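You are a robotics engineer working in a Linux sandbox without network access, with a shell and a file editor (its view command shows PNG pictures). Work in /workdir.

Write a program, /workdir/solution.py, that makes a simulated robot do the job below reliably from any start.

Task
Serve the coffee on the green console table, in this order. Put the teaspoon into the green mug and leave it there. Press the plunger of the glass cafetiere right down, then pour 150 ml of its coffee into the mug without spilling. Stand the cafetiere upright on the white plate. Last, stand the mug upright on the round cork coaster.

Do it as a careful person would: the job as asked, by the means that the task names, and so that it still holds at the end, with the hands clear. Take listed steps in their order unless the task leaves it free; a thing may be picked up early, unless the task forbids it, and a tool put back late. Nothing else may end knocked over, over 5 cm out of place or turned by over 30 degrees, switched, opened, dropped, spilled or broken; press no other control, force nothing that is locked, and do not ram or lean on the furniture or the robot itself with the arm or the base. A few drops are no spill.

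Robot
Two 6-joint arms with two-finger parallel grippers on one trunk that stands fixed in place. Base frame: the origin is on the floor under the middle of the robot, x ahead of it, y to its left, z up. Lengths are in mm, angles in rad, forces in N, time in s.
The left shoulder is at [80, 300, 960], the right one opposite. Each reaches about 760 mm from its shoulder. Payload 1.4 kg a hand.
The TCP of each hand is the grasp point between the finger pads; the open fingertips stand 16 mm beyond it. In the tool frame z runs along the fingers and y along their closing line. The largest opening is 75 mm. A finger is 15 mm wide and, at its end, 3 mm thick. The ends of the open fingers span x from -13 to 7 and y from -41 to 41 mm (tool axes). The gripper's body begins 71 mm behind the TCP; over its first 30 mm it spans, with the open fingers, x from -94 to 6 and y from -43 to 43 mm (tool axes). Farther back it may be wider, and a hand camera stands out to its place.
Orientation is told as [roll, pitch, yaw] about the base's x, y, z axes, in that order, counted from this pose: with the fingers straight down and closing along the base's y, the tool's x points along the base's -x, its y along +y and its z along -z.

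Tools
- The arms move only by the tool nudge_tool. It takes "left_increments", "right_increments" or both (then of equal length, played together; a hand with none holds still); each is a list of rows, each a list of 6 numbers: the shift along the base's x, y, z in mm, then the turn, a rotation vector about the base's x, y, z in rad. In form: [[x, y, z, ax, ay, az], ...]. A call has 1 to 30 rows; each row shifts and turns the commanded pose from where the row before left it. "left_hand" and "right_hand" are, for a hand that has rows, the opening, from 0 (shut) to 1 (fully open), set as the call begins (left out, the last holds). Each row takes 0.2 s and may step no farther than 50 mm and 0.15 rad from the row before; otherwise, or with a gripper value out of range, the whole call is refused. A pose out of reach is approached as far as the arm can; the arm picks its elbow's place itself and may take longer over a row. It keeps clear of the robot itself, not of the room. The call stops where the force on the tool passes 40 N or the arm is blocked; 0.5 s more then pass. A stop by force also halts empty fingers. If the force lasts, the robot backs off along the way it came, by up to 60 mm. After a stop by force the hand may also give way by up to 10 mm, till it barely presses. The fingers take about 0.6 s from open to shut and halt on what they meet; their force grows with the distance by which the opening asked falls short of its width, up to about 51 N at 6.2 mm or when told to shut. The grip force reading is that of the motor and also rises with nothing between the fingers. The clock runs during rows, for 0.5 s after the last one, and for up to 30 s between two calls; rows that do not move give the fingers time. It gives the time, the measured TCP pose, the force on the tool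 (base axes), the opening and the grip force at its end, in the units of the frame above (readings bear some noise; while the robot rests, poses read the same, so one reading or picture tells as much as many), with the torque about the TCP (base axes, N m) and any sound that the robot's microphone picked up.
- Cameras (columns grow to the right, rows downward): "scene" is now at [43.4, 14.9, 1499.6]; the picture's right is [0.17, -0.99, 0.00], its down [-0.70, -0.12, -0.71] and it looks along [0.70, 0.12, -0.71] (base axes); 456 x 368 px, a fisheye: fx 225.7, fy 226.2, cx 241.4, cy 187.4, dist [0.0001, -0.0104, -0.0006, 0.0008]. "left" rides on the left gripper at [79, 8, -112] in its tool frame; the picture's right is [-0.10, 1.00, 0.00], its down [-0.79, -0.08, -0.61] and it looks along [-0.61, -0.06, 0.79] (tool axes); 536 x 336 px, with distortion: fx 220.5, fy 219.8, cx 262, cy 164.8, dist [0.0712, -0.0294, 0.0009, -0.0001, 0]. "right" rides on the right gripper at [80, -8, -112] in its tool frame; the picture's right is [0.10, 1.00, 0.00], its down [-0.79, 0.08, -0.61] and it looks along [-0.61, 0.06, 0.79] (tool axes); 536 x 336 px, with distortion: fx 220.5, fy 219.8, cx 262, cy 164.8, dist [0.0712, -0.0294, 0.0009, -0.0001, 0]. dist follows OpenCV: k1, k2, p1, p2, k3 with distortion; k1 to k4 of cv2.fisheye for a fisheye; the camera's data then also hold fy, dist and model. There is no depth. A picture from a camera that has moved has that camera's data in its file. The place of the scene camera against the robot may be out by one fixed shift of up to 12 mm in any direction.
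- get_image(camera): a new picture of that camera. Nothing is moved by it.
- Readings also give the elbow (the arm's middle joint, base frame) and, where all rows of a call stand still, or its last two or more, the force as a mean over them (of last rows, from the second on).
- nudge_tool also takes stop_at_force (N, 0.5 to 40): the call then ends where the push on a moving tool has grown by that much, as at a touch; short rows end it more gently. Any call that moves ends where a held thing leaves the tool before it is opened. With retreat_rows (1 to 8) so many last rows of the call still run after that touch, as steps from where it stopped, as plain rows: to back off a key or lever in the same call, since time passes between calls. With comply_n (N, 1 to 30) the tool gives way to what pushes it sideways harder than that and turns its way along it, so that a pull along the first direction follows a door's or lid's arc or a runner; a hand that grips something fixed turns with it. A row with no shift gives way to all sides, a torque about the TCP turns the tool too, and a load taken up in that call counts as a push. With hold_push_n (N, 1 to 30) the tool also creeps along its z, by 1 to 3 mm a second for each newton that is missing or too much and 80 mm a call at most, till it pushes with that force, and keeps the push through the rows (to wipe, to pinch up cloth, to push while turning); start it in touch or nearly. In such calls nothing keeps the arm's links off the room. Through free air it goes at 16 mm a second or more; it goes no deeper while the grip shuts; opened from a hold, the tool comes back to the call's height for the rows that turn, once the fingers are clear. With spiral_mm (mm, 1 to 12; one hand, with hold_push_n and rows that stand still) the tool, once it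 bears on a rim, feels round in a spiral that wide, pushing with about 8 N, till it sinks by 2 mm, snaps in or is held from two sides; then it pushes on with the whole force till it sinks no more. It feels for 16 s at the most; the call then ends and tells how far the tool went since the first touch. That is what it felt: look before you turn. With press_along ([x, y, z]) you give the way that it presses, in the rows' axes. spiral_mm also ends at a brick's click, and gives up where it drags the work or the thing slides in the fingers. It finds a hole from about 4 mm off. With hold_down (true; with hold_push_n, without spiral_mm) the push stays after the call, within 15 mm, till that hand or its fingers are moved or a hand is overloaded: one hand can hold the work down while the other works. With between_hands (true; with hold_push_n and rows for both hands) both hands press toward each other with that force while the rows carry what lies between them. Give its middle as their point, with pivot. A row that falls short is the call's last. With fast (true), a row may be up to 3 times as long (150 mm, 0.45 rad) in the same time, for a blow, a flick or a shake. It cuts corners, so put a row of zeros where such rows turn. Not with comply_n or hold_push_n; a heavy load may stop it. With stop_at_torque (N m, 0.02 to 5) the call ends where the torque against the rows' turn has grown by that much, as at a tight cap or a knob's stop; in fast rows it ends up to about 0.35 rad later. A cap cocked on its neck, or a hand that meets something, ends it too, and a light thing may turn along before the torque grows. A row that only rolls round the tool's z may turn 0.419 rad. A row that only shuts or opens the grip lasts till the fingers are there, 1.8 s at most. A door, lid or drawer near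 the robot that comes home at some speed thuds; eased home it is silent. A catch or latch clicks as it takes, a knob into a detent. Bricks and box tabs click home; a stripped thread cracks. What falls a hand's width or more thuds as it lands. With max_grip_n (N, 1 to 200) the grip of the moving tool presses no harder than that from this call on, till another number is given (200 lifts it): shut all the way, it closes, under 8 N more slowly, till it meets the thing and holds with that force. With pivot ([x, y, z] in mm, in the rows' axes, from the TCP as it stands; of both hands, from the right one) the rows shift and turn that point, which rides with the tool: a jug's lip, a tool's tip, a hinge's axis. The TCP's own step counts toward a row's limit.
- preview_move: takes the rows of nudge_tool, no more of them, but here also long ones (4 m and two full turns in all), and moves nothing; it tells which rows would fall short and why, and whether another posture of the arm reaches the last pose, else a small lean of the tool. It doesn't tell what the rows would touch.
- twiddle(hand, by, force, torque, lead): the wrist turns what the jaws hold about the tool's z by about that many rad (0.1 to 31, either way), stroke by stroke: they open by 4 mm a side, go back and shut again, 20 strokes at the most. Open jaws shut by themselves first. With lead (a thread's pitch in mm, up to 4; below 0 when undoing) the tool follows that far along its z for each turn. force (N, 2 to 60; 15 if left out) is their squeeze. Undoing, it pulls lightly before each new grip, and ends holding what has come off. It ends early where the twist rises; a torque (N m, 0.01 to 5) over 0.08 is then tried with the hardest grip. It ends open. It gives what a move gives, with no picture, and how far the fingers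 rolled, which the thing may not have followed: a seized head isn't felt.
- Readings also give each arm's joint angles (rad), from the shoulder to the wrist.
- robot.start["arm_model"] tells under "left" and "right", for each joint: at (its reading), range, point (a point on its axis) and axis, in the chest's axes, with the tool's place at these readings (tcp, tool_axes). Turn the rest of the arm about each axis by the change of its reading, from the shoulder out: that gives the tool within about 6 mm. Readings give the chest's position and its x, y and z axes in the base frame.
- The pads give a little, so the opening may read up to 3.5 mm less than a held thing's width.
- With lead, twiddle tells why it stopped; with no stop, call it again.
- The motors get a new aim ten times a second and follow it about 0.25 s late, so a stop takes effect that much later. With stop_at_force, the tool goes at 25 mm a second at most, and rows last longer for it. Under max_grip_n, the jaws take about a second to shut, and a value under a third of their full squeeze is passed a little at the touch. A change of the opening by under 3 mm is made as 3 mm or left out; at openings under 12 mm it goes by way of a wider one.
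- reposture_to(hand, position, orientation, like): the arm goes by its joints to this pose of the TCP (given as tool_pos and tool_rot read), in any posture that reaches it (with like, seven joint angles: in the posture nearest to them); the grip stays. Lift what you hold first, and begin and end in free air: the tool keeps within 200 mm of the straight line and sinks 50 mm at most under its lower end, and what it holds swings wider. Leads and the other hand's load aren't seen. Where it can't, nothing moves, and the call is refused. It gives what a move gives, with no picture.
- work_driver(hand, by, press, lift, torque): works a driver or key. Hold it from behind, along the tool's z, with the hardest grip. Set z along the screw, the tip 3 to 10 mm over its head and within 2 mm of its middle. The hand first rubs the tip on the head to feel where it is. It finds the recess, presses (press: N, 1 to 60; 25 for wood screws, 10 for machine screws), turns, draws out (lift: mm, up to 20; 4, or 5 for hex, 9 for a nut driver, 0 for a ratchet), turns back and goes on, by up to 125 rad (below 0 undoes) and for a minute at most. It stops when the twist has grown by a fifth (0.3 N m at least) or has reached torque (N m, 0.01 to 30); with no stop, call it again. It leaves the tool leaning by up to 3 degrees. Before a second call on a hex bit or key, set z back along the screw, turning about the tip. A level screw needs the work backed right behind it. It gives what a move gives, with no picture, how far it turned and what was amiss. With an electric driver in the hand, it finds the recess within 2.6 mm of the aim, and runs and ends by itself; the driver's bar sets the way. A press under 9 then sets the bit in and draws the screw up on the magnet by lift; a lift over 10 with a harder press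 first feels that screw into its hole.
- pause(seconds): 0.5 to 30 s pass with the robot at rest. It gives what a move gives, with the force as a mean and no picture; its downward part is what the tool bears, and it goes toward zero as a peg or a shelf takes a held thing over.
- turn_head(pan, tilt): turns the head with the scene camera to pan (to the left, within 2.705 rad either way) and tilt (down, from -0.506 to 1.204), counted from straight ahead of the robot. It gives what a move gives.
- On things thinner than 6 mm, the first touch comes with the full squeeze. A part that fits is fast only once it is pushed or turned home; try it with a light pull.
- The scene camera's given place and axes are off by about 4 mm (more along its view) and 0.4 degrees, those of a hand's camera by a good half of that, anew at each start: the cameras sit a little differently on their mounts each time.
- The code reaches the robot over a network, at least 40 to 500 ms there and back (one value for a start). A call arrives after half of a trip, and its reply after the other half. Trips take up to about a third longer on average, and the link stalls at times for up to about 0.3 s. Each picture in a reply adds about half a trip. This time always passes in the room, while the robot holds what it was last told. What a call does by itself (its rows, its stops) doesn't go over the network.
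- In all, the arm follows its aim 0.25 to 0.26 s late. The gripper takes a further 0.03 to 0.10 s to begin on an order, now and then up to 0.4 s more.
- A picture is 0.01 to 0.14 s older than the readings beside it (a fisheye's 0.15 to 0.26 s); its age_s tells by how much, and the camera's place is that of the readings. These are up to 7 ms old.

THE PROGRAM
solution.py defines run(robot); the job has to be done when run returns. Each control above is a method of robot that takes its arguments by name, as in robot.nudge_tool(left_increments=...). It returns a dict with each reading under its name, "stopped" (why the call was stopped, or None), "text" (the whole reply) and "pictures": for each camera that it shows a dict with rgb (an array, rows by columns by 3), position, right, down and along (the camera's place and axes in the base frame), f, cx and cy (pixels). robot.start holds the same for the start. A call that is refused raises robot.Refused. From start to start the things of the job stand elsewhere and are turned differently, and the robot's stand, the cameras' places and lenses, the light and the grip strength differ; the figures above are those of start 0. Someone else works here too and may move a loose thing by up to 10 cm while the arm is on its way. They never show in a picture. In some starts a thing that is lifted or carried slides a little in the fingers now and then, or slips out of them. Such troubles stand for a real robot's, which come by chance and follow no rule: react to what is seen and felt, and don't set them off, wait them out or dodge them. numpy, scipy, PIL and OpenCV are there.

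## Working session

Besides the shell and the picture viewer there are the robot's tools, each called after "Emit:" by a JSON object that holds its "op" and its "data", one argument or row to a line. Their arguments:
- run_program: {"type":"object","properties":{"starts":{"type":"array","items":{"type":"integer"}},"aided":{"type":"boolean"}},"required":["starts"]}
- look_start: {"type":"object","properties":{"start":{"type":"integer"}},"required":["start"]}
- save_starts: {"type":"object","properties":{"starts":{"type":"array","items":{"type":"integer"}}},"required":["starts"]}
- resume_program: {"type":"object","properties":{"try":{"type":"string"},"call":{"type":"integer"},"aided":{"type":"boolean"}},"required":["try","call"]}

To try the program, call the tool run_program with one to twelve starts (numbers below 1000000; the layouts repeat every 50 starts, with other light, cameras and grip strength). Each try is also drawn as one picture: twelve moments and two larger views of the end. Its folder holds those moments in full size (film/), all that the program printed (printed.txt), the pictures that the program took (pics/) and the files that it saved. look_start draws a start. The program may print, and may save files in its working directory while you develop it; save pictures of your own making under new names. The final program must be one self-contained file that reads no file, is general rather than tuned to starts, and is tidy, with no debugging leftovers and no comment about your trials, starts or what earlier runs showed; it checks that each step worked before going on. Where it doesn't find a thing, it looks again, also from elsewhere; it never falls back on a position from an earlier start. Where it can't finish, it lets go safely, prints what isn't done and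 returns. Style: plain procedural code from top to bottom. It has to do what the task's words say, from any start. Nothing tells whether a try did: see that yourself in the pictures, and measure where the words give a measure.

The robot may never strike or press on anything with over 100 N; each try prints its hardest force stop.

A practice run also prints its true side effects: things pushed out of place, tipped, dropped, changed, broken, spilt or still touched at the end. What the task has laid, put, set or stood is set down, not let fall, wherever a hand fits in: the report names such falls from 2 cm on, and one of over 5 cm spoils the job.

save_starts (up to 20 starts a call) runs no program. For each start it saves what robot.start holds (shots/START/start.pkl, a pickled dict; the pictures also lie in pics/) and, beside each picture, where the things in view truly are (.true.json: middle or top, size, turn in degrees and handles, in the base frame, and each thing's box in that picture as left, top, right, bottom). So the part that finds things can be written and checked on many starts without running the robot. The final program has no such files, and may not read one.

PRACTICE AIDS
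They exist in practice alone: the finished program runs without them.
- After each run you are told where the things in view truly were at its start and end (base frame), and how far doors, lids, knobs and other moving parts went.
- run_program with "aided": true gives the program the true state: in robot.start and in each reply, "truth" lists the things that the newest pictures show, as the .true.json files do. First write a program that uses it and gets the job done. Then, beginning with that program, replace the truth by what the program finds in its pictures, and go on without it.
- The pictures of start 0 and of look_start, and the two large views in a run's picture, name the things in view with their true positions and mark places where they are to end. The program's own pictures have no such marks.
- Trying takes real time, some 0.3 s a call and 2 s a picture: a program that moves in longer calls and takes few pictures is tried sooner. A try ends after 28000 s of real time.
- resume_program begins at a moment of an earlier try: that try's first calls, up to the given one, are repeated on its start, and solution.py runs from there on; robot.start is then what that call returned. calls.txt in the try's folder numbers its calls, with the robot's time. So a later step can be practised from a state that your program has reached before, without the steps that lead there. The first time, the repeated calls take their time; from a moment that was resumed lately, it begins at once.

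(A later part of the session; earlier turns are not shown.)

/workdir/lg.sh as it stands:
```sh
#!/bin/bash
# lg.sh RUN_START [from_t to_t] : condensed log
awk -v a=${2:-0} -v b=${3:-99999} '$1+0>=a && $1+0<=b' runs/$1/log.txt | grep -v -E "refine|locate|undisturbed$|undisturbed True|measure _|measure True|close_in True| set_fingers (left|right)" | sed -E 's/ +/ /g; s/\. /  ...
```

```bash
cd /workdir; cat src/p3.py; W=190 ./lg.sh 037_start120 165 320
```

```text
# ---------------------------------------------------------------- moving
# The joints are soft and read with an offset, so each command is the wanted pose plus leads for the offsets, the
# friction, the load, and a trim that is learnt from where the arm comes to rest.

NO_BALLS = np.zeros((0, 4))


def true_pose(s, hand):
    return tool_pose(hand, true_joints(s, hand))


def finger_gap(s, hand):
    return s.reading[hand + "_finger_gap"]


def follow(s, hand, poses, weights=None, **options):
    """Lead the tool through poses, bearing the given weight at each. Gives the reason if the arm was stopped."""
    arm, rows, anchor = s.arm[hand], [], true_joints(s, hand)
    for pose, weight in zip(poses, [arm.weight] * len(poses) if weights is None else weights):
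        q = joints_for(hand, pose)
        moves = np.abs(q - anchor) > 0.12 * DEG
        arm.way, anchor = np.where(moves, np.sign(q - anchor), arm.way), np.where(moves, q, anchor)
        lead = sag(hand, q, weight, arm.centre)
        q = q - s.x[SLOT[hand]] + arm.trim + lead + (FRICTION + LOAD_FRICTION * np.abs(lead)) * arm.way
        for command in line(arm.command, tool_pose(hand, np.clip(q, JOINT_LOW - LEEWAY, JOINT_HIGH + LEEWAY)), 49, 0.149):
            rows.append(np.r_[command[0] - arm.command[0], turn_between(arm.command[1], command[1])].tolist())
            arm.command = command
        arm.goal, arm.weight = pose, weight
    for first in range(0, len(rows), 30):
        s.reading = s.robot.nudge_tool(**{hand + "_increments": rows[first:first + 30]}, **options)
        if s.reading["stopped"]:
            arm.command, arm.goal = read_pose(s.reading, hand), true_pose(s, hand)
            arm.trim, arm.way = np.zeros(6), np.zeros(6)
            return s.reading["stopped"]
    return None


def slide(s, hand, goal, step=20.0, turn=0.1, **options):
    """Move the tool straight to a pose."""
    return follow(s, hand, line(s.arm[hand].goal, goal, step, turn), **options)


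def give(hand, pose, load):
    """By how many mm the command must lead a pose to bear a load. Beyond about 90, a call ends as blocked."""
    q = joints_for(hand, pose)
    return length(tool_pose(hand, q + sag(hand, q, *load))[0] - pose[0])


def pose_error(s, hand):
    """How far the tool is from its goal: mm, with a degree counting as two."""
    now, goal = true_pose(s, hand), s.arm[hand].goal
    return max(length(now[0] - goal[0]), 2 * length(turn_between(now[1], goal[1])) / DEG)


def learn_trim(s, hand):
    """Learn from where the tool has come to rest, free of contact: first its load's weight, then the trim."""
    arm, q = s.arm[hand], true_joints(s, hand)
    miss = joints_for(hand, arm.goal) - q
    miss -= np.where(miss * arm.way < 0, np.clip(miss, -FRICTION, FRICTION), 0)     # turning back mends this much
    if arm.weight > 0:
        per_newton = sag(hand, q, 1.0, arm.centre) * np.sqrt(STIFFNESS)
        extra = np.clip(0.8 * per_newton @ (miss * np.sqrt(STIFFNESS)) / (per_newton @ per_newton), -1.5, 1.5)
        arm.weight, miss = arm.weight + extra, miss - sag(hand, q, extra, arm.centre)
    arm.trim = arm.trim + 0.7 * np.clip(miss, -0.05, 0.05)


def settle(s, hand, tolerance=2.5, tries=3):
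    """Trim the command until the tool, free of contact, rests at its goal."""
    arm = s.arm[hand]
    for _ in range(tries):
        if pose_error(s, hand) < tolerance:
            break
        learn_trim(s, hand)
        follow(s, hand, [arm.goal])


def set_fingers(s, hand, gap):
    """Open the fingers to a gap in mm, or shut them with 0, and give the gap that they reach."""
    s.reading = s.robot.nudge_tool(**{hand + "_increments": [[0.0] * 6] * 3, hand + "_hand": gap / 75.0})
    return finger_gap(s, hand)


def cylinders(name, spot, knob=KNOB_UP):
    """Upright cylinders (x, y, radius, top, bottom) that cover a thing standing at a spot (x, y, yaw)."""
    parts = {"mug": [(0, 43, 100, 0), (55, 10, 92, 22), (74, 10, 88, 30)], "plate": [(0, 100, 20, 0)],
             "pot": [(0, 52, 192, 0), (0, 58, 20, 0), (0, 13, knob + 12, 0), (62, 9, 144, 24), (78, 9, 144, 30),
                     (93, 9, 142, 34)], "coaster": [(0, 50, 6, 0)],
             "spoon": [(0, 22, 12, 0), (-42, 16, 15, 0), (-73, 16, 8, 0), (-104, 16, 4, 0)]}[name]
    return [(*(spot[:2] + out * toward(spot[2])[:2]), radius, TABLE + top, TABLE + bottom)
            for out, radius, top, bottom in parts]


def obstacles(s, ignore=(), spots=None):
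    """Cylinders for the robot's trunk, the clutter and the things, of which some may be taken to stand at other spots."""
    found = [(0.0, 0.0, 110.0, 1600.0, 0.0), *s.clutter]
    for name in sorted(s.known - set(ignore)):
        spot = (spots or {}).get(name, s.x[SLOT[name]])
        found += cylinders(name, spot, s.knob)
        if name == "mug" and s.lean is not None:
            found.append((*(spot[:2] + 40 * toward(spot[2] + s.lean)[:2]), 20.0, TABLE + 140, TABLE + 90))
    return np.array(found)


def room_beside(name, spot, lift, solids):
    """The least gap between a thing, lifted so far at a spot, and the solids that it does not pass over."""
    own = np.array(cylinders(name, spot))[:, None]
    gaps = length(own[..., :2] - solids[:, :2]) - own[..., 2] - solids[:, 2]
    return np.min(np.where(own[..., 4] + lift > solids[:, 3] + 3, 500, gaps))


def room_around(balls, solids):
    """The least distance from balls to upright cylinders."""
    sideways = length(balls[:, None, :2] - solids[:, :2]) - solids[:, 2]
    above = balls[:, None, 2] - solids[:, 3]
    distance = np.hypot(np.maximum(sideways, 0), np.maximum(above, 0)) + np.minimum(np.maximum(sideways, above), 0)
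    return np.min(distance - balls[:, 3:])


def room_between(a, b):
    return np.min(length(a[:, None, :3] - b[:, :3]) - a[:, 3:] - b[:, 3])


def other_hand(hand):
    return "right" if hand == "left" else "left"


def balls_now(s, hand):
    return arm_balls(hand, true_joints(s, hand), finger_gap(s, hand))


def clearance(hand, q, solids, other, gap, carried=NO_BALLS):
    """The least room between an arm, with what it carries, and the table, the solids and the other arm."""
    tcp, tool = tool_pose(hand, q)
    balls = np.vstack([arm_balls(hand, q, gap), np.c_[tcp + carried[:, :3] @ tool.T, carried[:, 3]]])
    over_table = balls[(balls[:, 0] + balls[:, 3] > 300) & (balls[:, 3] > 10)]      # the fingertips may touch it
    return min(room_around(balls, solids), room_between(balls, other),
               np.min(over_table[:, 2] - over_table[:, 3] - TABLE, initial=500))


def rows_between(a, b):
    """How many rows it takes to go from one set of joint angles to another."""
    change = np.abs(b - a)
    return np.maximum(change[..., :3].sum(-1) / 0.09, change[..., 3:].sum(-1) / 0.14)


def stopovers(hand, start, goal):
    """Joint angles for poses that are raised and drawn in from the ends of a way, and for others strewn along it."""
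    chance, poses = np.random.default_rng(0), []
    for pose, (back, rise) in product((start, goal), ((0, 60), (60, 30), (0, 130), (50, 130), (130, 60), (130, 180))):
        poses.append(shifted(pose, back * unit((shoulder(hand) - pose[0]) * [1, 1, 0]) + rise * UP))
    for share in np.clip(np.linspace(-0.2, 1.2, 90), 0, 1):
        point, axes = between_poses(start, goal, share)
        shift, turn = chance.uniform([-170, -110, 10], [10, 110, 230]), chance.normal(0, 0.35, 3)
        poses.append((point + shift, spin(turn) @ axes))
    return [np.clip(joints_for(hand, pose), JOINT_LOW + 0.05, JOINT_HIGH - 0.05) for pose in poses]


def shortest_way(ends, stops, clear):
    """The joint angles, row by row, of the shortest clear way between two ends by any of these stops; None if none is."""
    nodes, legs = np.array(ends + [q for q in stops if clear(q)]), {}
    rows = np.ceil(rows_between(nodes[:, None], nodes) + 1e-6).astype(int)
    costs = rows + 2.0
    while True:
        onward, a, way = dijkstra(costs, indices=1, return_predecessors=True)[1], 0, []
        if onward[0] < 0:
            return None
        while a != 1:
            b = onward[a]
            if (a, b) not in legs:
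                halves = np.linspace(nodes[a], nodes[b], 2 * rows[a, b] + 1)
                if not all(clear(q) for q in halves[1:-1]):
                    costs[a, b] = costs[b, a] = np.inf
                    break
                legs[a, b] = list(halves[2::2])
            a, way = b, way + legs[a, b]
        else:
            return way


def travel(s, hand, goal, gap=None):
    """Go to a pose through free air, with all the room that can be had. Gives the reason if it did not get there."""
    solids, other, carried = obstacles(s), balls_now(s, other_hand(hand)), s.arm[hand].balls
    start, width = true_pose(s, hand), max(finger_gap(s, hand), gap or 0)
    nearest = min(start[0][0], goal[0][0], s.front + 30) - 20 if len(carried) else 150       # what is carried stays over the table
    ends = [joints_for(hand, pose) for pose in (start, goal)]
    at_ends = np.array([clearance(hand, q, solids, other, width, carried) for q in ends])
    for ample in (25, 12) if len(carried) else (45, 25, 12):
        def clear(q):
            wanted = min(ample, *(at_ends - 5 + ample / 8 * rows_between(q, np.array(ends))))
            return tool_pose(hand, q)[0][0] > nearest and clearance(hand, q, solids, other, width, carried) > wanted

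        way = shortest_way(ends, stopovers(hand, start, goal), clear)
        if way:
            s.arm[hand].trim, opening = np.zeros(6), {} if gap is None else {hand + "_hand": gap / 75.0}
            return follow(s, hand, [tool_pose(hand, q) for q in way], **opening)
    return "no clear way"


def rest_pose(hand):
    """Out of the scene camera's way, with the hand's camera facing the table."""
    return np.array([310.0, 410.0 * SIDE[hand], 1100.0]), aim(-25 * DEG * SIDE[hand], 38 * DEG)


def peering_pose(hand):
    """Another place from which the hand's camera sees the table."""
    return np.array([320.0, 270.0 * SIDE[hand], 1170.0]), aim(-12 * DEG * SIDE[hand], 40 * DEG)


RESTING_ARM = {hand: arm_balls(hand, joints_for(hand, rest_pose(hand)), 0) for hand in SIDE}
 171.6  r 32 <[487 -46 1142] h-14 p16 r-0> err [-1.1 -0.8 2.5] [-0 0 -0] lag 4 F [-4.1,-7.3,-7.2] gap 51.3 0.0 w0.0 
 171.6 pic 29 scene
 171.6 pic 30 left
 171.6 pic 31 right
 174.8  r 5 <[552 -62 1123] h-14 p16 r0> err [1.1 -0.7 1.5] [0.3 -0.1 -0.1] lag 3 F [-4.7,-3.3,-1.9] gap 51.3 0.1 w0.0 
 176.3 -> set_fingers 23.10
 176.3 -> take_knob True
 179.4  r 20 <[552 -62 1121] h66 p16 r0> err [3.9 1.7 16.7] [2.6 -2.2 -42.1] lag 0 F [-0.2,0.7,-0.7] gap 0.0 39.2 w0.0 stopped in row 10 (right hand): the held thing left the tool; the comma
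 179.4 let_go right 52.00 [0 0 -70]
 180.4  r 1 <[556 -60 1138] h24 p13 r0> err [0 0 0] [0 0 0] lag 0 F [1.1,-0.8,0.1] gap 0.0 39.1 w0.0 
 182.1 -> set_fingers 52.40
 183.9  r 5 <[494 -88 1153] h24 p13 r0> err [0.1 -0.4 -2.6] [-0.2 0.5 -0.2] lag 3 F [4.7,1.3,3.1] gap 52.4 0.0 w0.0 
 183.9 -> twist_pot True
 183.9 -> pour_coffee False
 183.9 travel right <[310 -410 1100] h25 p38 r-0> gap=0
 189.8  r 25 <[310 -410 1100] h25 p38 r0> err [-2.5 0.2 -2.1] [-0.2 0.5 0] lag 2 F [2.1,-1.3,1.7] gap 0.0 39.4 w0.0 
 189.8 pic 32 scene
 189.8 pic 33 left
 189.8 pic 34 right
 189.8 AT coaster [526.8 288.6 4.1] mug [503.4 109.6 57.1] plate [543.6 -239.7 -2.5] pot [551.4 -57.4 122.5] knob 209.0 lean -64 ml 0
 189.8 SNAP 5 calls 86
 189.8 pour_coffee
 189.8 place_mug
 189.8 -> place_mug True
 189.8 twist_pot 2.40
 189.8 take_knob right -0.24 0.28
 189.8 close_in right pot <[0 0 211] h-136 p16 r0> _ 52.00
 189.8 travel right <[486 -41 1142] h-14 p16 r0> 52.00
 205.0  r 32 <[486 -41 1142] h-14 p16 r0> err [-2.2 -1.5 -1.6] [0 0.7 -0.2] lag 4 F [-3.3,-6.9,-4.0] gap 51.7 0.1 w0.0 
 205.0 pic 35 scene
 205.0 pic 36 left
 205.0 pic 37 right
 208.0  r 5 <[551 -57 1123] h-14 p16 r0> err [-0.3 -0.2 -0.8] [0.1 0.4 -0.1] lag 4 F [-6.4,-4.5,-3.0] gap 51.7 0.1 w0.0 
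 209.6 -> set_fingers 23.80
 209.6 -> take_knob True
 214.1  r 20 <[551 -57 1121] h66 p16 r0> err [-0.6 0.6 16.4] [1.2 -2.9 -13] lag 0 F [0.0,0.3,0.7] gap 0.0 34.3 w0.0 stopped in row 17 (right hand): the held thing left the tool; the commande
 214.1 let_go right 52.00 [0 0 -70]
 215.1  r 1 <[550 -57 1137] h53 p14 r-2> err [0 0 -0] [0 0 0.1] lag 0 F [-1.6,0.0,-1.2] gap 0.0 34.5 w0.0 
 216.8 -> set_fingers 51.70
 218.6  r 5 <[509 -111 1154] h53 p14 r-2> err [0.7 -0.4 -5.2] [-0.4 0.8 0.2] lag 5 F [4.2,1.6,1.7] gap 51.7 0.0 w0.0 
 218.6 -> twist_pot True
 218.6 -> pour_coffee False
 218.6 travel right <[310 -410 1100] h25 p38 r-0> gap=0
 222.9  r 17 <[310 -410 1100] h25 p38 r0> err [-0.1 0.4 -3.4] [0.2 0.8 -0.3] lag 4 F [3.1,-0.7,3.7] gap 0.0 39.4 w0.0 
 222.9 pic 38 scene
 222.9 pic 39 left
 222.9 pic 40 right
 222.9 AT coaster [526.8 288.5 4.1] mug [503.6 109.1 57.1] plate [543.4 -239.8 -2.6] pot [547.6 -55.9 172.6] knob 209.0 lean -64 ml 0
 222.9 SNAP 6 calls 101
 222.9 pour_coffee
 222.9 place_mug
 222.9 -> place_mug True
 222.9 twist_pot 1.52
 222.9 take_knob right -0.23 0.28
 222.9 close_in right pot <[0 0 211] h174 p16 r-0> _ 52.00
 222.9 travel right <[482 -40 1142] h-13 p16 r-0> 52.00
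 238.5  r 32 <[482 -40 1142] h-13 p16 r-0> err [-1.9 -2.4 -2.7] [0.1 0.7 0] lag 5 F [0.7,1.4,1.5] gap 51.7 0.0 w0.0 
 238.5 pic 41 scene
 238.5 pic 42 left
 238.5 pic 43 right
 241.6  r 5 <[547 -56 1123] h-13 p16 r0> err [-1.6 -3.3 -1.5] [0.7 0.3 0.1] lag 7 F [-3.4,-1.3,-1.9] gap 51.7 0.0 w0.0 
 242.5  r 1 <[547 -56 1123] h-13 p16 r0> err [0.7 0.3 -0.3] [0.4 -0.1 -0.1] lag 5 F [-4.8,-3.6,-2.3] gap 51.7 0.1 w0.0 
 244.1 -> set_fingers 23.10
 244.1 -> take_knob True
 246.2  r 20 <[547 -56 1121] h67 p16 r-0> err [4.8 1 15.4] [2.4 -1.5 -60.5] lag 0 F [-0.5,-0.3,0.2] gap 0.0 39.4 w0.0 stopped in row 6 (right hand): the held thing left the tool; the command
 246.2 let_go right 52.00 [0 0 -70]
 247.2  r 1 <[552 -55 1136] h6 p13 r1> err [-0.1 0 0] [-0 -0 0] lag 0 F [0.0,0.0,-0.1] gap 0.0 39.3 w0.0 
 248.9 -> set_fingers 52.00
 250.7  r 5 <[484 -63 1153] h6 p13 r1> err [-0.2 2.5 -3] [-0.3 0.3 -0.1] lag 5 F [3.2,1.2,2.2] gap 52.0 0.0 w0.0 
 250.7 -> twist_pot True
 250.7 -> pour_coffee False
 250.7 travel right <[310 -410 1100] h25 p38 r-0> gap=0
 257.7  r 30 <[310 -410 1100] h25 p38 r0> err [-0.9 1.8 -2.3] [-0.2 0.4 -0] lag 2 F [2.9,-2.6,2.1] gap 0.0 25.0 w0.0 
 257.7 pic 44 scene
 257.7 pic 45 left
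 257.7 pic 46 right
 257.7 AT coaster [526.7 288.4 4.2] mug [503.8 108.7 57.1] plate [543.2 -240 -2.7] pot [547 -56.3 176.6] knob 209.0 lean -64 ml 0
 257.7 SNAP 7 calls 117
 257.7 pour_coffee
 257.7 place_mug
 257.7 -> place_mug True
 257.7 twist_pot 1.46
 257.7 take_knob right -0.23 0.28
 257.7 close_in right pot <[0 0 211] h170 p16 r-0> _ 52.00
 257.7 travel right <[482 -41 1142] h-13 p16 r-0> 52.00
 273.0  r 32 <[482 -41 1142] h-13 p16 r0> err [-1.9 -1 -0.4] [-0.2 0.5 0] lag 3 F [-1.0,-2.7,-2.1] gap 52.4 0.1 w0.0 
 273.0 pic 47 scene
 273.0 pic 48 left
 273.0 pic 49 right
 276.0  r 5 <[546 -56 1123] h-13 p16 r0> err [-1.6 -2.2 0.7] [-0 0.2 0.2] lag 6 F [-2.9,-1.8,-1.7] gap 52.4 0.0 w0.0 
 277.0  r 1 <[546 -56 1123] h-13 p16 r0> err [-1.2 0.3 0.3] [0.1 0 0.2] lag 5 F [-4.9,-4.4,-3.6] gap 52.4 0.1 w0.0 
 278.7 -> set_fingers 23.80
 278.7 -> take_knob True
 282.0  r 20 <[546 -56 1121] h67 p16 r-0> err [5 -0.3 16.6] [2.2 -2.5 -39.3] lag 0 F [-1.2,0.3,0.3] gap 0.0 38.9 w0.0 stopped in row 11 (right hand): the held thing left the tool; the comman
 282.0 let_go right 52.00 [0 0 -70]
 283.0  r 1 <[551 -56 1138] h27 p13 r-0> err [-0.1 -0 -0.1] [0 0 0.1] lag 0 F [0.6,0.6,0.5] gap 0.0 39.4 w0.0 
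 284.7 -> set_fingers 52.40
 286.5  r 5 <[491 -87 1153] h27 p13 r-0> err [0.3 0.3 -2.6] [-0.1 0.3 0.2] lag 4 F [4.1,2.4,1.8] gap 52.4 0.0 w0.0 
 286.5 -> twist_pot True
 286.5 -> pour_coffee False
 286.5 travel right <[310 -410 1100] h25 p38 r-0> gap=0
 292.2  r 24 <[310 -410 1100] h25 p38 r0> err [-1.6 -1 -2.2] [-0.2 0.5 -0.1] lag 4 F [1.9,0.5,-0.2] gap 0.0 39.9 w0.0 
 292.2 pic 50 scene
 292.2 pic 51 left
 292.2 pic 52 right
 292.2 AT coaster [526.6 288.3 4.2] mug [503.7 108.6 57] plate [543.1 -240 -2.8] pot [551 -63.4 -158.9] knob 209.0 lean -64 ml 0
 292.2 SNAP 8 calls 133
 292.2 pour_coffee
 292.2 place_mug
 292.2 -> place_mug True
 292.2 twist_pot 1.03
 292.2 take_knob left -1.16 0.14
 292.2 close_in left pot <[0 0 211] h92 p8 r-0> _ 52.00
 292.2 travel left <[523 0 1133] h-67 p8 r0> 52.00
 304.9  l 22 <[523 0 1133] h-67 p8 r-0> err [0.7 -2.5 0.7] [0.5 -0.3 0.5] lag 2 F [-2.2,1.2,-0.5] gap 51.7 0.0 w0.0 
 304.9 pic 53 scene
 304.9 pic 54 right
 304.9 pic 55 left
 308.1  l 5 <[551 -63 1123] h-67 p8 r-0> err [-0.8 0.3 0.1] [0.5 -0.2 0.3] lag 4 F [-7.6,4.7,-3.2] gap 51.7 0.1 w0.0 
 309.7 -> set_fingers 24.80
 309.7 -> take_knob True
 313.4  l 15 <[551 -63 1121] h-8 p8 r-0> err [1 2 2] [0.8 0 0.4] lag 6 F [-4.6,6.5,0.7] gap 24.1 51.0 w0.0 
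 313.4 let_go left 52.00 [0 0 -70]
 314.5  l 1 <[551 -63 1121] h-8 p8 r-0> err [0.6 1.7 3] [0.6 -0.1 0.3] lag 6 F [6.2,-5.3,4.8] gap 24.1 51.5 w0.0 
 316.9 -> set_fingers 52.40
 318.6  l 5 <[482 -54 1131] h-8 p8 r-0> err [1 -0.8 -1.6] [0.5 0.4 0.8] lag 5 F [5.1,-4.9,2.1] gap 52.4 0.0 w0.0 
 318.6 -> twist_pot True
 318.6 -> pour_coffee False
 318.6 travel left <[310 410 1100] h-25 p38 r0> gap=0
```

```bash
cd /workdir; cat src/p4.py
```

```text
# ---------------------------------------------------------------- looking

CAMERAS = ("scene", "left", "right")
PLATE_FLOOR = 6.0


def take(s, camera):
    return make_view(s, camera, s.robot.get_image(camera=camera)["pictures"][camera])


def floor_at(s, spot):
    """The height of what a thing would stand on at a spot."""
    return TABLE + sum(top for name, radius, top in (("plate", 60, PLATE_FLOOR), ("coaster", 40, 6.0))
                       if name in s.known and length(spot[:2] - s.x[SLOT[name]][:2]) < radius)


def frame_at(s, spot, lift=0.0):
    return np.r_[spot[:2], floor_at(s, spot) + lift], spin(UP * spot[2])


def thing_pose(s, name):
    return place(s, name), spin(UP * yaw(s, name))


def locate(s, views, name):
    """Search the whole table for a thing. A coaster that shows nowhere clearly may be under the mug, where it was."""
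    s.known.discard(name)
    covered = name == "coaster" and "mug" in s.known and length((place(s, "mug") - place(s, name))[:2]) < 60
    spot = search(s, views, name, (540, 0), (220, 540))
    evidence = scores(s, views, name, outline(s, name), spot[None])[0]
    if support(s, views, name, spot) > ENOUGH_SUPPORT[name] and evidence > ENOUGH_EVIDENCE[name]:
        s.x[SLOT[name]], s.base[name] = spot, floor_at(s, spot) if name in BODY else TABLE
        forget(s, name)
    elif not covered:
        return
    s.known.add(name)


def has_gone(s, views, name, share):
    """Whether these views show a thing's place, but only this share of the contrast that it had there before."""
    found = np.hstack([contrasts(s, view, name, outline(s, name), s.x[None, SLOT[name]]) for view in views])[0]
    before = np.hstack([s.seen[view.name, name] for view in views])
    shown = np.isfinite(found + before)
    enough = before[shown].sum() > max(3.0, 0.3 * np.nansum(s.seen["scene", name]))
    return enough and found[shown].sum() < share * before[shown].sum()


def find_clutter(s, view):
    """The x of the table's front edge, and tall cylinders for whatever else stands where its bare wood ends at the back."""
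    camera, xs, ys = camera_pose(view, s.x), np.arange(280, 921, 5.0), np.arange(-680, 680, 5.0)
    points = np.stack(np.broadcast_arrays(xs, ys[:, None], TABLE), -1)
    wood = sample(view, WOOD, project(view, camera, points))
    table, other = wood > 0.5, wood < 0.5
    for x, y, radius, top, _ in (part for name in s.known for part in cylinders(name, s.x[SLOT[name]], s.knob)):
        local, eye = points - [x, y, 0], camera[0] - [x, y, 0]
        table |= length(local[..., :2]) < radius + 10
        other &= ~table & ~behind_cylinder(local, eye, radius + 10, top + 10)
    front, (right, left) = np.argmax(table.mean(0) > 0.4), np.flatnonzero(table.sum(1) > 30)[[0, -1]]
    other = grey_opening(other, (7, 7))
    other[:, :front + 8] = other[:right + 4] = other[left - 3:] = False
    foot = np.where(other.any(1), xs[np.argmax(other, 1)], xs[-1])
    foot = grey_opening(foot, 101).reshape(-1, 8).min(1)        # it goes on where the things hide it
    if len(s.clutter):
        foot = np.minimum(foot, s.clutter[:, 0] - 35)
    return xs[front], np.array([(x + 35, y, 35, TABLE + 240, 0) for x, y in zip(foot, ys[4::8])])


def at_rest(s, hand):
    return length(true_pose(s, hand)[0] - rest_pose(hand)[0]) < 40


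def rest(s, hand):
    if not at_rest(s, hand):
        travel(s, hand, rest_pose(hand), gap=0)


def survey(s):
    """With both hands out of the way, find the things that have been handled, have gone or are not known yet."""
    wanted = [name for name in THINGS if name != "spoon" or s.lean is None]
    for pan in (0.0, 0.25, -0.25):
        for hand in SIDE:
            if pan > 0:
                travel(s, hand, peering_pose(hand))
            else:
                rest(s, hand)
        if pan != s.pan:
            s.reading, s.pan = s.robot.turn_head(pan=pan, tilt=0.8), pan
        s.views = views = [take(s, camera) for camera in CAMERAS]
        s.known -= {name for name in s.known if name in s.handled or (pan == 0 and has_gone(s, views, name, 0.7))}
        s.handled, lost = set(), [name for name in wanted if name not in s.known]
        for name in lost:
            if name in ("mug", "plate", "coaster"):     # plain to see, so they can first set the cameras right
                locate(s, views[:1], name)
        cov = s.cov
        for view in views:
            refine(s, view, sorted(s.known))
        s.cov = cov                                     # the same pictures are used again, and count once
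        for name in lost:
            if name in ("mug", "pot", "spoon") or name not in s.known:
                locate(s, views, name)
        for view in views + s.first_views:
            refine(s, view, sorted(s.known))
        s.first_views = []
        for view, name in product(views, s.known):
            s.seen[view.name, name] = contrasts(s, view, name, outline(s, name), s.x[None, SLOT[name]])[0]
        if s.known.issuperset(wanted):
            s.front, s.clutter = find_clutter(s, views[0])
            break
    for hand in SIDE:
        rest(s, hand)
    return s.known.issuperset(THINGS[:4])


def undisturbed(s):
    """Whether the cameras that have not moved since the survey still show the things where they were."""
    views = [take(s, camera) for camera in CAMERAS if camera == "scene" or at_rest(s, camera)]
    for name in sorted(s.known):
        found_again = length(place(s, name) - s.missed.get(name, 0)) < 10       # so it was only hidden, as it may be now
        if has_gone(s, views, name, 0.4) and not found_again:
            s.missed[name] = place(s, name)
            return False
    return True


def has_moved(s, name):
    """Whether a thing clearly shows better somewhere near its place than there; if so, that becomes its place."""
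    views, old = [take(s, camera) for camera in CAMERAS], s.x[SLOT[name]].copy()
    new = search(s, views, name, old, (115, 115))
    before, now = scores(s, views, name, outline(s, name), np.array([old, new]))
    if length((new - old)[:2]) < 15 or now < before + 3 or support(s, views, name, new) < ENOUGH_SUPPORT[name]:
        return False
    s.x[SLOT[name]] = new
    forget(s, name)
    return True


def measure(s, view, name):
    """Set the estimate by a close picture of a thing. False if that does not show it where it was."""
    before = s.x, s.cov
    for joints, strictness in ((0.4 * DEG, 1.0), (1.8 * DEG, 1.4)):
        doubt(s, view.name, [joints] * 6)
        doubt(s, name, [2.5, 2.5, 3 * DEG])
        refine(s, view, sorted(s.known))
        if support(s, [view], name, s.x[SLOT[name]]) > strictness * ENOUGH_SUPPORT[name]:
            return True
        s.x, s.cov = before
    s.handled.add(name)
    return False


def bare_table(s, middle, radius):
    """Whether the last survey showed bare wood round a place, as far as the things let it be seen."""
    camera = camera_pose(s.views[0], s.x)
    points = np.r_[middle[:2], TABLE] + np.vstack([r * radius * toward(np.arange(12) * np.pi / 6) for r in (0.5, 1.0)])
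    wood = sample(s.views[0], WOOD, project(s.views[0], camera, points))
    return np.mean(np.nan_to_num(wood) + hidden_by_others(s, None, points, camera[0]) > 0.5) > 0.85


def ease(hand, poses, solids, gap, room=15.0, load=(0.0, UP), other=None):
    """1 if the arm takes all these poses with joint range and room to spare, falling to 0 where either runs out."""
    joints = [joints_for(hand, pose) for pose in poses]
    spare = min(joint_margin(q) for q in joints) / 0.2
    if spare > 0 and load[0]:
        spare = min(spare, 0.5 + min(joint_margin(q + sag(hand, q, *load)) for q in joints) / 0.1)
    if spare <= 0:
        return spare
    other = RESTING_ARM[other_hand(hand)] if other is None else other
    return min(1.0, spare, min(clearance(hand, q, solids, other, gap) for q in joints) / room)


def close_in(s, hand, name, grip, standoffs, gap):
    """Come up to a grip (in the thing's frame), measuring the thing from each standoff (a shift of that grip)."""
    for i, shift in enumerate(standoffs):
        pose = compose(thing_pose(s, name), shifted(grip, shift))
        stopped = slide(s, hand, pose, 15) if i else travel(s, hand, pose, gap)
        if stopped or not undisturbed(s) or not measure(s, take(s, hand), name):
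            return False
    return True


def let_go(s, hand, gap, retreat):
    """Open the fingers and draw the hand back by a shift in the tool's axes."""
    arm = s.arm[hand]
    s.handled |= {s.held} - {None}
    s.held, arm.balls = None, NO_BALLS
    follow(s, hand, [arm.goal if pose_error(s, hand) < 25 else true_pose(s, hand)], [0.0])
    set_fingers(s, hand, gap)
    slide(s, hand, shifted(arm.goal, arm.goal[1] @ retreat), 15)


# ---------------------------------------------------------------- looking into the mug

MUG_FLOOR, MUG_BORE = 8.0, 38.8


def peeping_pose(s, best_sight, other=None):
    """A pose in which the left hand, rolled on its side, has its camera look into the mug along about this bearing."""
    mug, solids, view, best = place(s, "mug"), obstacles(s), s.views[1], (-np.inf, None)
    rim = mug + circle(50, 100, GREEN, 12)[:, :3]
    for sight, out, pitch, rise in product(np.arange(-70, 21, 10) * DEG, (125, 145, 170), np.arange(18, 43, 6) * DEG, (1.6, 1.3)):
        axes = aim(sight - 31 * DEG, pitch, -np.pi / 2)
        pose = mug - out * toward(sight) + (65 + rise * out) * UP - axes @ s.mount["left"][0], axes
        merit = 2 * min(pitch, 0.6) + rise - abs(sight - best_sight) - out / 100
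        if merit + 3 > best[0] and np.isfinite(sample(view, LIGHT, project(view, compose(pose, view.mount), rim))).all():
            spare = ease("left", [pose], solids, 0, 30, other=other)
            if spare > 0.2 and merit + 3 * spare > best[0]:
                best = (merit + 3 * spare, pose)
    return best[1]


def mug_in_view(s, view):
    """The mug's origin as its rim shows in a close picture; None if that does not show."""
    shift, strength = find_part(s, view, "mug", rim_outline(48), thing_pose(s, "mug"), 4.0)
    return place(s, "mug") + shift if strength > 0.27 else None


def light_in_mug(s, view, mug, points):
    """The brightness at points in or over the mug (from its origin); NaN where its wall hides them."""
    camera = camera_pose(view, s.x)
    eye = camera[0] - mug
    at_rim = points + (eye - points) * np.maximum(100 - points[..., 2:], 0) / (eye[2] - points[..., 2:])
    shows = (points[..., 2] > 100) | (length(at_rim[..., :2]) < 38)
    return np.where(shows, sample(view, LIGHT, project(view, camera, mug + points)), np.nan)


def spoon_lean(s, view, mug):
    """The bearing at which the spoon's stem covers the green rim; None if no pale streak crosses the mug's opening."""
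    camera, leans = camera_pose(view, s.x), np.arange(-180, 180, 3) * DEG

    def on_rings(shade, radii, shift=0.0):
        return sample(view, shade, project(view, camera, mug + 100 * UP + radii[:, None, None] * toward(leans) + shift))

    radii, steps = np.arange(2, 34, 1.5), 3 * toward(np.arange(4) * np.pi / 4)[:, None, None]
    streak = np.nan_to_num(2 * on_rings(LIGHT, radii) - on_rings(LIGHT, radii, steps) - on_rings(LIGHT, radii, -steps)).max(0)
    if np.sort(streak.ravel())[-30:].mean() < 0.42:
        return None
    green, by_rim = on_rings(GREEN, np.arange(40.0, 43.0)).mean(0), np.minimum(streak[-3:].mean(0), 0.4)
    by_rim = np.max([np.roll(by_rim, k) * (1 - abs(k) / 12) for k in range(-7, 8)], 0)
    return leans[np.argmax(np.nan_to_num(np.nanmedian(green) - green) * by_rim)]


def coffee_in_mug(s, view, mug):
    """The ml in the mug, by the height at which its far inner wall turns from dark to pale."""
    heights = np.arange(MUG_FLOOR - 4, 85, 0.5)
    spokes = toward(bearing(mug - camera_pose(view, s.x)[0]) + np.linspace(-45, 45, 31) * DEG)
    light = np.ma.masked_invalid(light_in_mug(s, view, mug, MUG_BORE * spokes + heights[:, None, None] * UP))
    rises, shade = light[12:] - light[:-12], np.ma.median(light, 1).filled(0)
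    rise = np.ma.median(rises, 1).filled(0) * (rises.count(1) > 10)
    peak = np.argmax(rise * (shade[:-12] < shade[-1] - 0.6))
    if rise[peak] < 0.3:
        return 0.0
    near = np.maximum(rise - 0.7 * rise[peak], 0) * (np.abs(np.arange(len(rise)) - peak) < 10)
    return np.pi * MUG_BORE ** 2 * (near @ heights[6:-6] / near.sum() - MUG_FLOOR) / 1000


def peep(s, sight, other=None):
    """Look into the mug and note how full it is and how the spoon leans. Whether the mug shows."""
    pose = peeping_pose(s, sight, other)
    if pose is None or travel(s, "left", pose, 0):
        return False
    view = take(s, "left")
    mug = mug_in_view(s, view) if measure(s, view, "mug") else None
    if mug is None:
        return False
    lean, s.poured = spoon_lean(s, view, mug), coffee_in_mug(s, view, mug)
    if lean is not None:
        s.lean = lean - yaw(s, "mug")
    return True


# ---------------------------------------------------------------- the spoon

SPOON_GAP, DIP_DEPTH = 26.0, 112.0
SPOON_TIP = np.array([22.0, 0.0, 9.0])


def spoon_grip(flip, slant, cant, at_end):
    """A pinch on the stem, or on its very end; unflipped, the bowl is on the side of the hand's camera."""
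    axes = spin(EX * cant) @ spin(EY * slant) @ spin(EX * np.pi) @ spin(UP * np.pi * flip)
    along = -101 if at_end else min(-86 + (abs(cant) + 0.4 * abs(slant)) / DEG, -64)        # the stem arches up to the bowl
    pinch = along * EX + 5 * abs(np.sin(slant)) * UP
    return pinch - axes @ [1, 0, 16], axes


def spoon_standoff(grip):
    return 30 * grip[1][:, 0] - 35 * grip[1][:, 2] + 15 * UP


def pinch_ease(hand, frame, grip, solids):
    poses = [compose(frame, shifted(grip, shift)) for shift in (0 * UP, 25 * UP, spoon_standoff(grip))]
    return ease(hand, poses, solids, SPOON_GAP)


def spoon_grips(slants, cants, at_end=False):
    """(cost, hand, grip) for pinches with these slants and cants in degrees; the plain one is the safest."""
    return [((slant / 40) ** 2 + (cant / 16) ** 2, hand, spoon_grip(flip, slant * DEG, cant * DEG, at_end))
            for hand, flip, slant, cant in product(SIDE, (0, 1), slants, cants)]


def spoon_picks(s):
    """The (cost, hand, grip) that can take the spoon, the handiest first."""
    solids, frame, found = obstacles(s, ["spoon"]), thing_pose(s, "spoon"), []
    for cost, hand, grip in spoon_grips(range(-40, 41, 10), range(-18, 19, 6)):
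        spare = pinch_ease(hand, frame, grip, solids)
        if spare > 0.15:
            found.append((cost + 1 - spare, hand, grip))
    return by_cost(found)


def spoon_dip(s, hand, grip):
    """(cost, pose): the tool pose that stands the spoon in the mug, leaning away from the robot or to its left."""
    mug, balls, best = place(s, "mug"), hand_balls(SPOON_GAP), (np.inf, None)
    solids, rim = obstacles(s, ["mug", "spoon"]), np.array(cylinders("mug", s.x[SLOT["mug"]]))
    for lean, tilt, twirl in product(range(-60, 121, 15), (18, 11), range(0, 360, 15)):
        axes = spin(UP * lean * DEG) @ spin(EY * (90 + tilt) * DEG) @ spin(EX * twirl * DEG)
        tcp, tool = compose((mug - 10 * toward(lean * DEG) + 12 * UP - axes @ SPOON_TIP, axes), grip)
        cost = ((lean - 15) / 70) ** 2 + (18 - tilt) / 14
        if cost > best[0] or joint_margin(joints_for(hand, (tcp, tool))) < 0:
            continue
        lift = max(0, 3 - room_around(np.c_[tcp + balls[:, :3] @ tool.T, balls[:, 3]], rim))
        pose, cost = (tcp + lift * UP, tool), cost + (lift / 8) ** 2
        if lift < 14 and cost < best[0]:
            spare = ease(hand, [pose, shifted(pose, DIP_DEPTH * UP)], solids, SPOON_GAP)
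            if spare > 0.15 and cost + 2 * (1 - spare) < best[0]:
                best = (cost + 2 * (1 - spare), pose)
    return best


def best_pick(s, picks):
    """(cost, hand, grip) of the pick after which the spoon goes into the mug most easily."""
    best = (np.inf, None, None)
    for cost, hand, grip in picks:
        if cost < best[0]:
            best = by_cost([best, (cost + spoon_dip(s, hand, grip)[0], hand, grip)])[0]
    return best


def best_relay(s, picks):
    """(cost, hand, grip, frame): by which of these picks and where to lay the spoon, so that it is easy to take for the mug."""
    solids, now, spots = obstacles(s, ["spoon"]), s.x[SLOT["spoon"]], []
    dips = by_cost((cost + spoon_dip(s, hand, grip)[0], hand, grip) for cost, hand, grip in spoon_grips((-20, 0, 20), [0]))
    for x, y, angle in product(range(390, 661, 30), range(-300, 401, 35), np.arange(-180, 180, 20) * DEG):
        frame = (np.array([x, y, TABLE]), spin(UP * angle))
        along, outlook = frame[0] + np.outer([10, -30, -70, -110], frame[1][:, 0]), 9.0      # where no grip will do
        if room_around(np.c_[along, [30] * 4], solids) > 0:
            for cost, hand, grip in dips:
                spare = pinch_ease(hand, frame, grip, solids) if cost < outlook else 0
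                outlook = min(outlook, cost + 2 * (1 - spare)) if spare > 0.3 else outlook
            spots.append((length(frame[0][:2] - now[:2]) / 300 + abs(wrap(angle - now[2])) / 5 + outlook, frame, along))
    best = (np.inf, None, None, None)
    for cost, frame, along in by_cost(spots):
        if picks and cost + picks[0][0] < best[0] and all(bare_table(s, point - 20 * EX, 40) for point in along):
            for own, hand, grip in picks[:60]:
                if cost + own < best[0] and pinch_ease(hand, frame, grip, solids) > 0.3:
                    best = (cost + own, hand, grip, frame)
    return best


def holds_spoon(s, hand):
    if finger_gap(s, hand) > 0.5:
        return True
    let_go(s, hand, SPOON_GAP, -40 * UP)
    return False


def pinch_spoon(s, hand, grip):
    """Pinch the stem with the fingertips on the table. Whether they have it."""
    if not close_in(s, hand, "spoon", grip, [spoon_standoff(grip)], SPOON_GAP):
        return False
    pose = compose(thing_pose(s, "spoon"), grip)
    slide(s, hand, shifted(pose, 16 * UP), 15)
    settle(s, hand)
    slide(s, hand, shifted(pose, -10 * UP), 5)
    set_fingers(s, hand, 0)
    s.known.discard("spoon")
    along = np.outer([-110, -50, -25, 0], EX) + 7 * UP
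    s.held, s.arm[hand].balls = "spoon", np.c_[(along - grip[0]) @ grip[1], [8, 10, 10, 22]]
    return holds_spoon(s, hand)


def pick_spoon(s, hand, grip):
    """Pinch the stem and lift it a little. Whether the hand has it."""
    if not pinch_spoon(s, hand, grip):
        return False
    slide(s, hand, shifted(compose(thing_pose(s, "spoon"), grip), 25 * UP), 10)
    return holds_spoon(s, hand)


def draw_spoon(s):
    """Draw a spoon that lies too far off nearer along the table, by the end of its stem. False if no hand can."""
    solids, frame, plans = obstacles(s, ["spoon"]), thing_pose(s, "spoon"), []
    shifts = [-far * frame[1][:, 0] for far in range(0, 141, 20)]
    shifts = list(takewhile(lambda shift: shift[0] <= 0 and bare_table(s, frame[0] + shift - 150 * frame[1][:, 0], 20), shifts))
    for cost, hand, grip in spoon_grips(range(-50, 51, 10), range(-12, 13, 6), True):
        eases = list(takewhile(lambda spare: spare > 0.15, (pinch_ease(hand, shifted(frame, shift), grip, solids) for shift in shifts)))
        if len(eases) > 1:
            plans.append((cost + 1 - min(eases) - 0.2 * len(eases), (hand, grip, shifts[len(eases) - 1])))
    if not plans:
        return False
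    hand, grip, shift = cheapest(plans)[1]
    if pinch_spoon(s, hand, grip):
        pose = compose(thing_pose(s, "spoon"), grip)
        follow(s, hand, [shifted(pose, -2 * UP)] + line(pose, shifted(pose, shift), 10))
        let_go(s, hand, SPOON_GAP, -50 * UP)
    return True


def lay_spoon(s, hand, grip, frame):
    """Lay the spoon that the hand holds down in a frame or, if the way there is barred, back where it lay."""
    for pose in (compose(frame, grip), compose(thing_pose(s, "spoon"), grip)):
        stopped = travel(s, hand, shifted(pose, 30 * UP))
        if not holds_spoon(s, hand):
            return
        if not stopped:
            slide(s, hand, shifted(pose, -3 * UP), 8)
            break
    let_go(s, hand, SPOON_GAP, -50 * UP)


def dip_spoon(s, hand, grip):
    """Stand the spoon that the hand holds in the mug; if the hand cannot get there, lay the spoon down again."""
    for _ in range(3):
        pose = spoon_dip(s, hand, grip)[1]
        if pose is None:
            break
        stopped = travel(s, hand, shifted(pose, DIP_DEPTH * UP))
        if not holds_spoon(s, hand):
            return
        if not (has_moved(s, "mug") or stopped):
            slide(s, hand, pose, 12)
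            settle(s, hand, 4)
            let_go(s, hand, SPOON_GAP, 15 * pose[1][2] - 70 * UP)
            return
    lay_spoon(s, hand, grip, best_relay(s, [(0.0, hand, grip)])[3] or thing_pose(s, "spoon"))


def spoon_into_mug(s):
    """One attempt at standing the spoon in the mug, or at laying it or moving the mug so that the next attempt can."""
    if "spoon" in s.known:
        picks = spoon_picks(s)
        if not (picks and picks[0][0] < 1.2 + s.detours) and draw_spoon(s):
            return False
        cost, hand, grip = best_pick(s, picks)
        relay = best_relay(s, picks) if cost > 3.5 else (np.inf,)
        if relay[0] + 1.0 + s.detours < min(cost, 10.0):
            if pick_spoon(s, *relay[1:3]):
                s.detours += 1
                lay_spoon(s, *relay[1:])
            return False
        if cost > 5.0 + 3 * s.detours:
            s.detours, stem = s.detours + 1, place(s, "spoon") - 70 * toward(yaw(s, "spoon"))
            move_mug(s, best_mug_move(s, [(stem[0] - back, stem[1], 70, TABLE + 100, 0) for back in (0, 70)]))
            return False
        if not pick_spoon(s, hand, grip):
            return False
        dip_spoon(s, hand, grip)
        rest(s, "right")
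    return any(peep(s, sight) and s.lean is not None for sight in (-20 * DEG, -60 * DEG))
```

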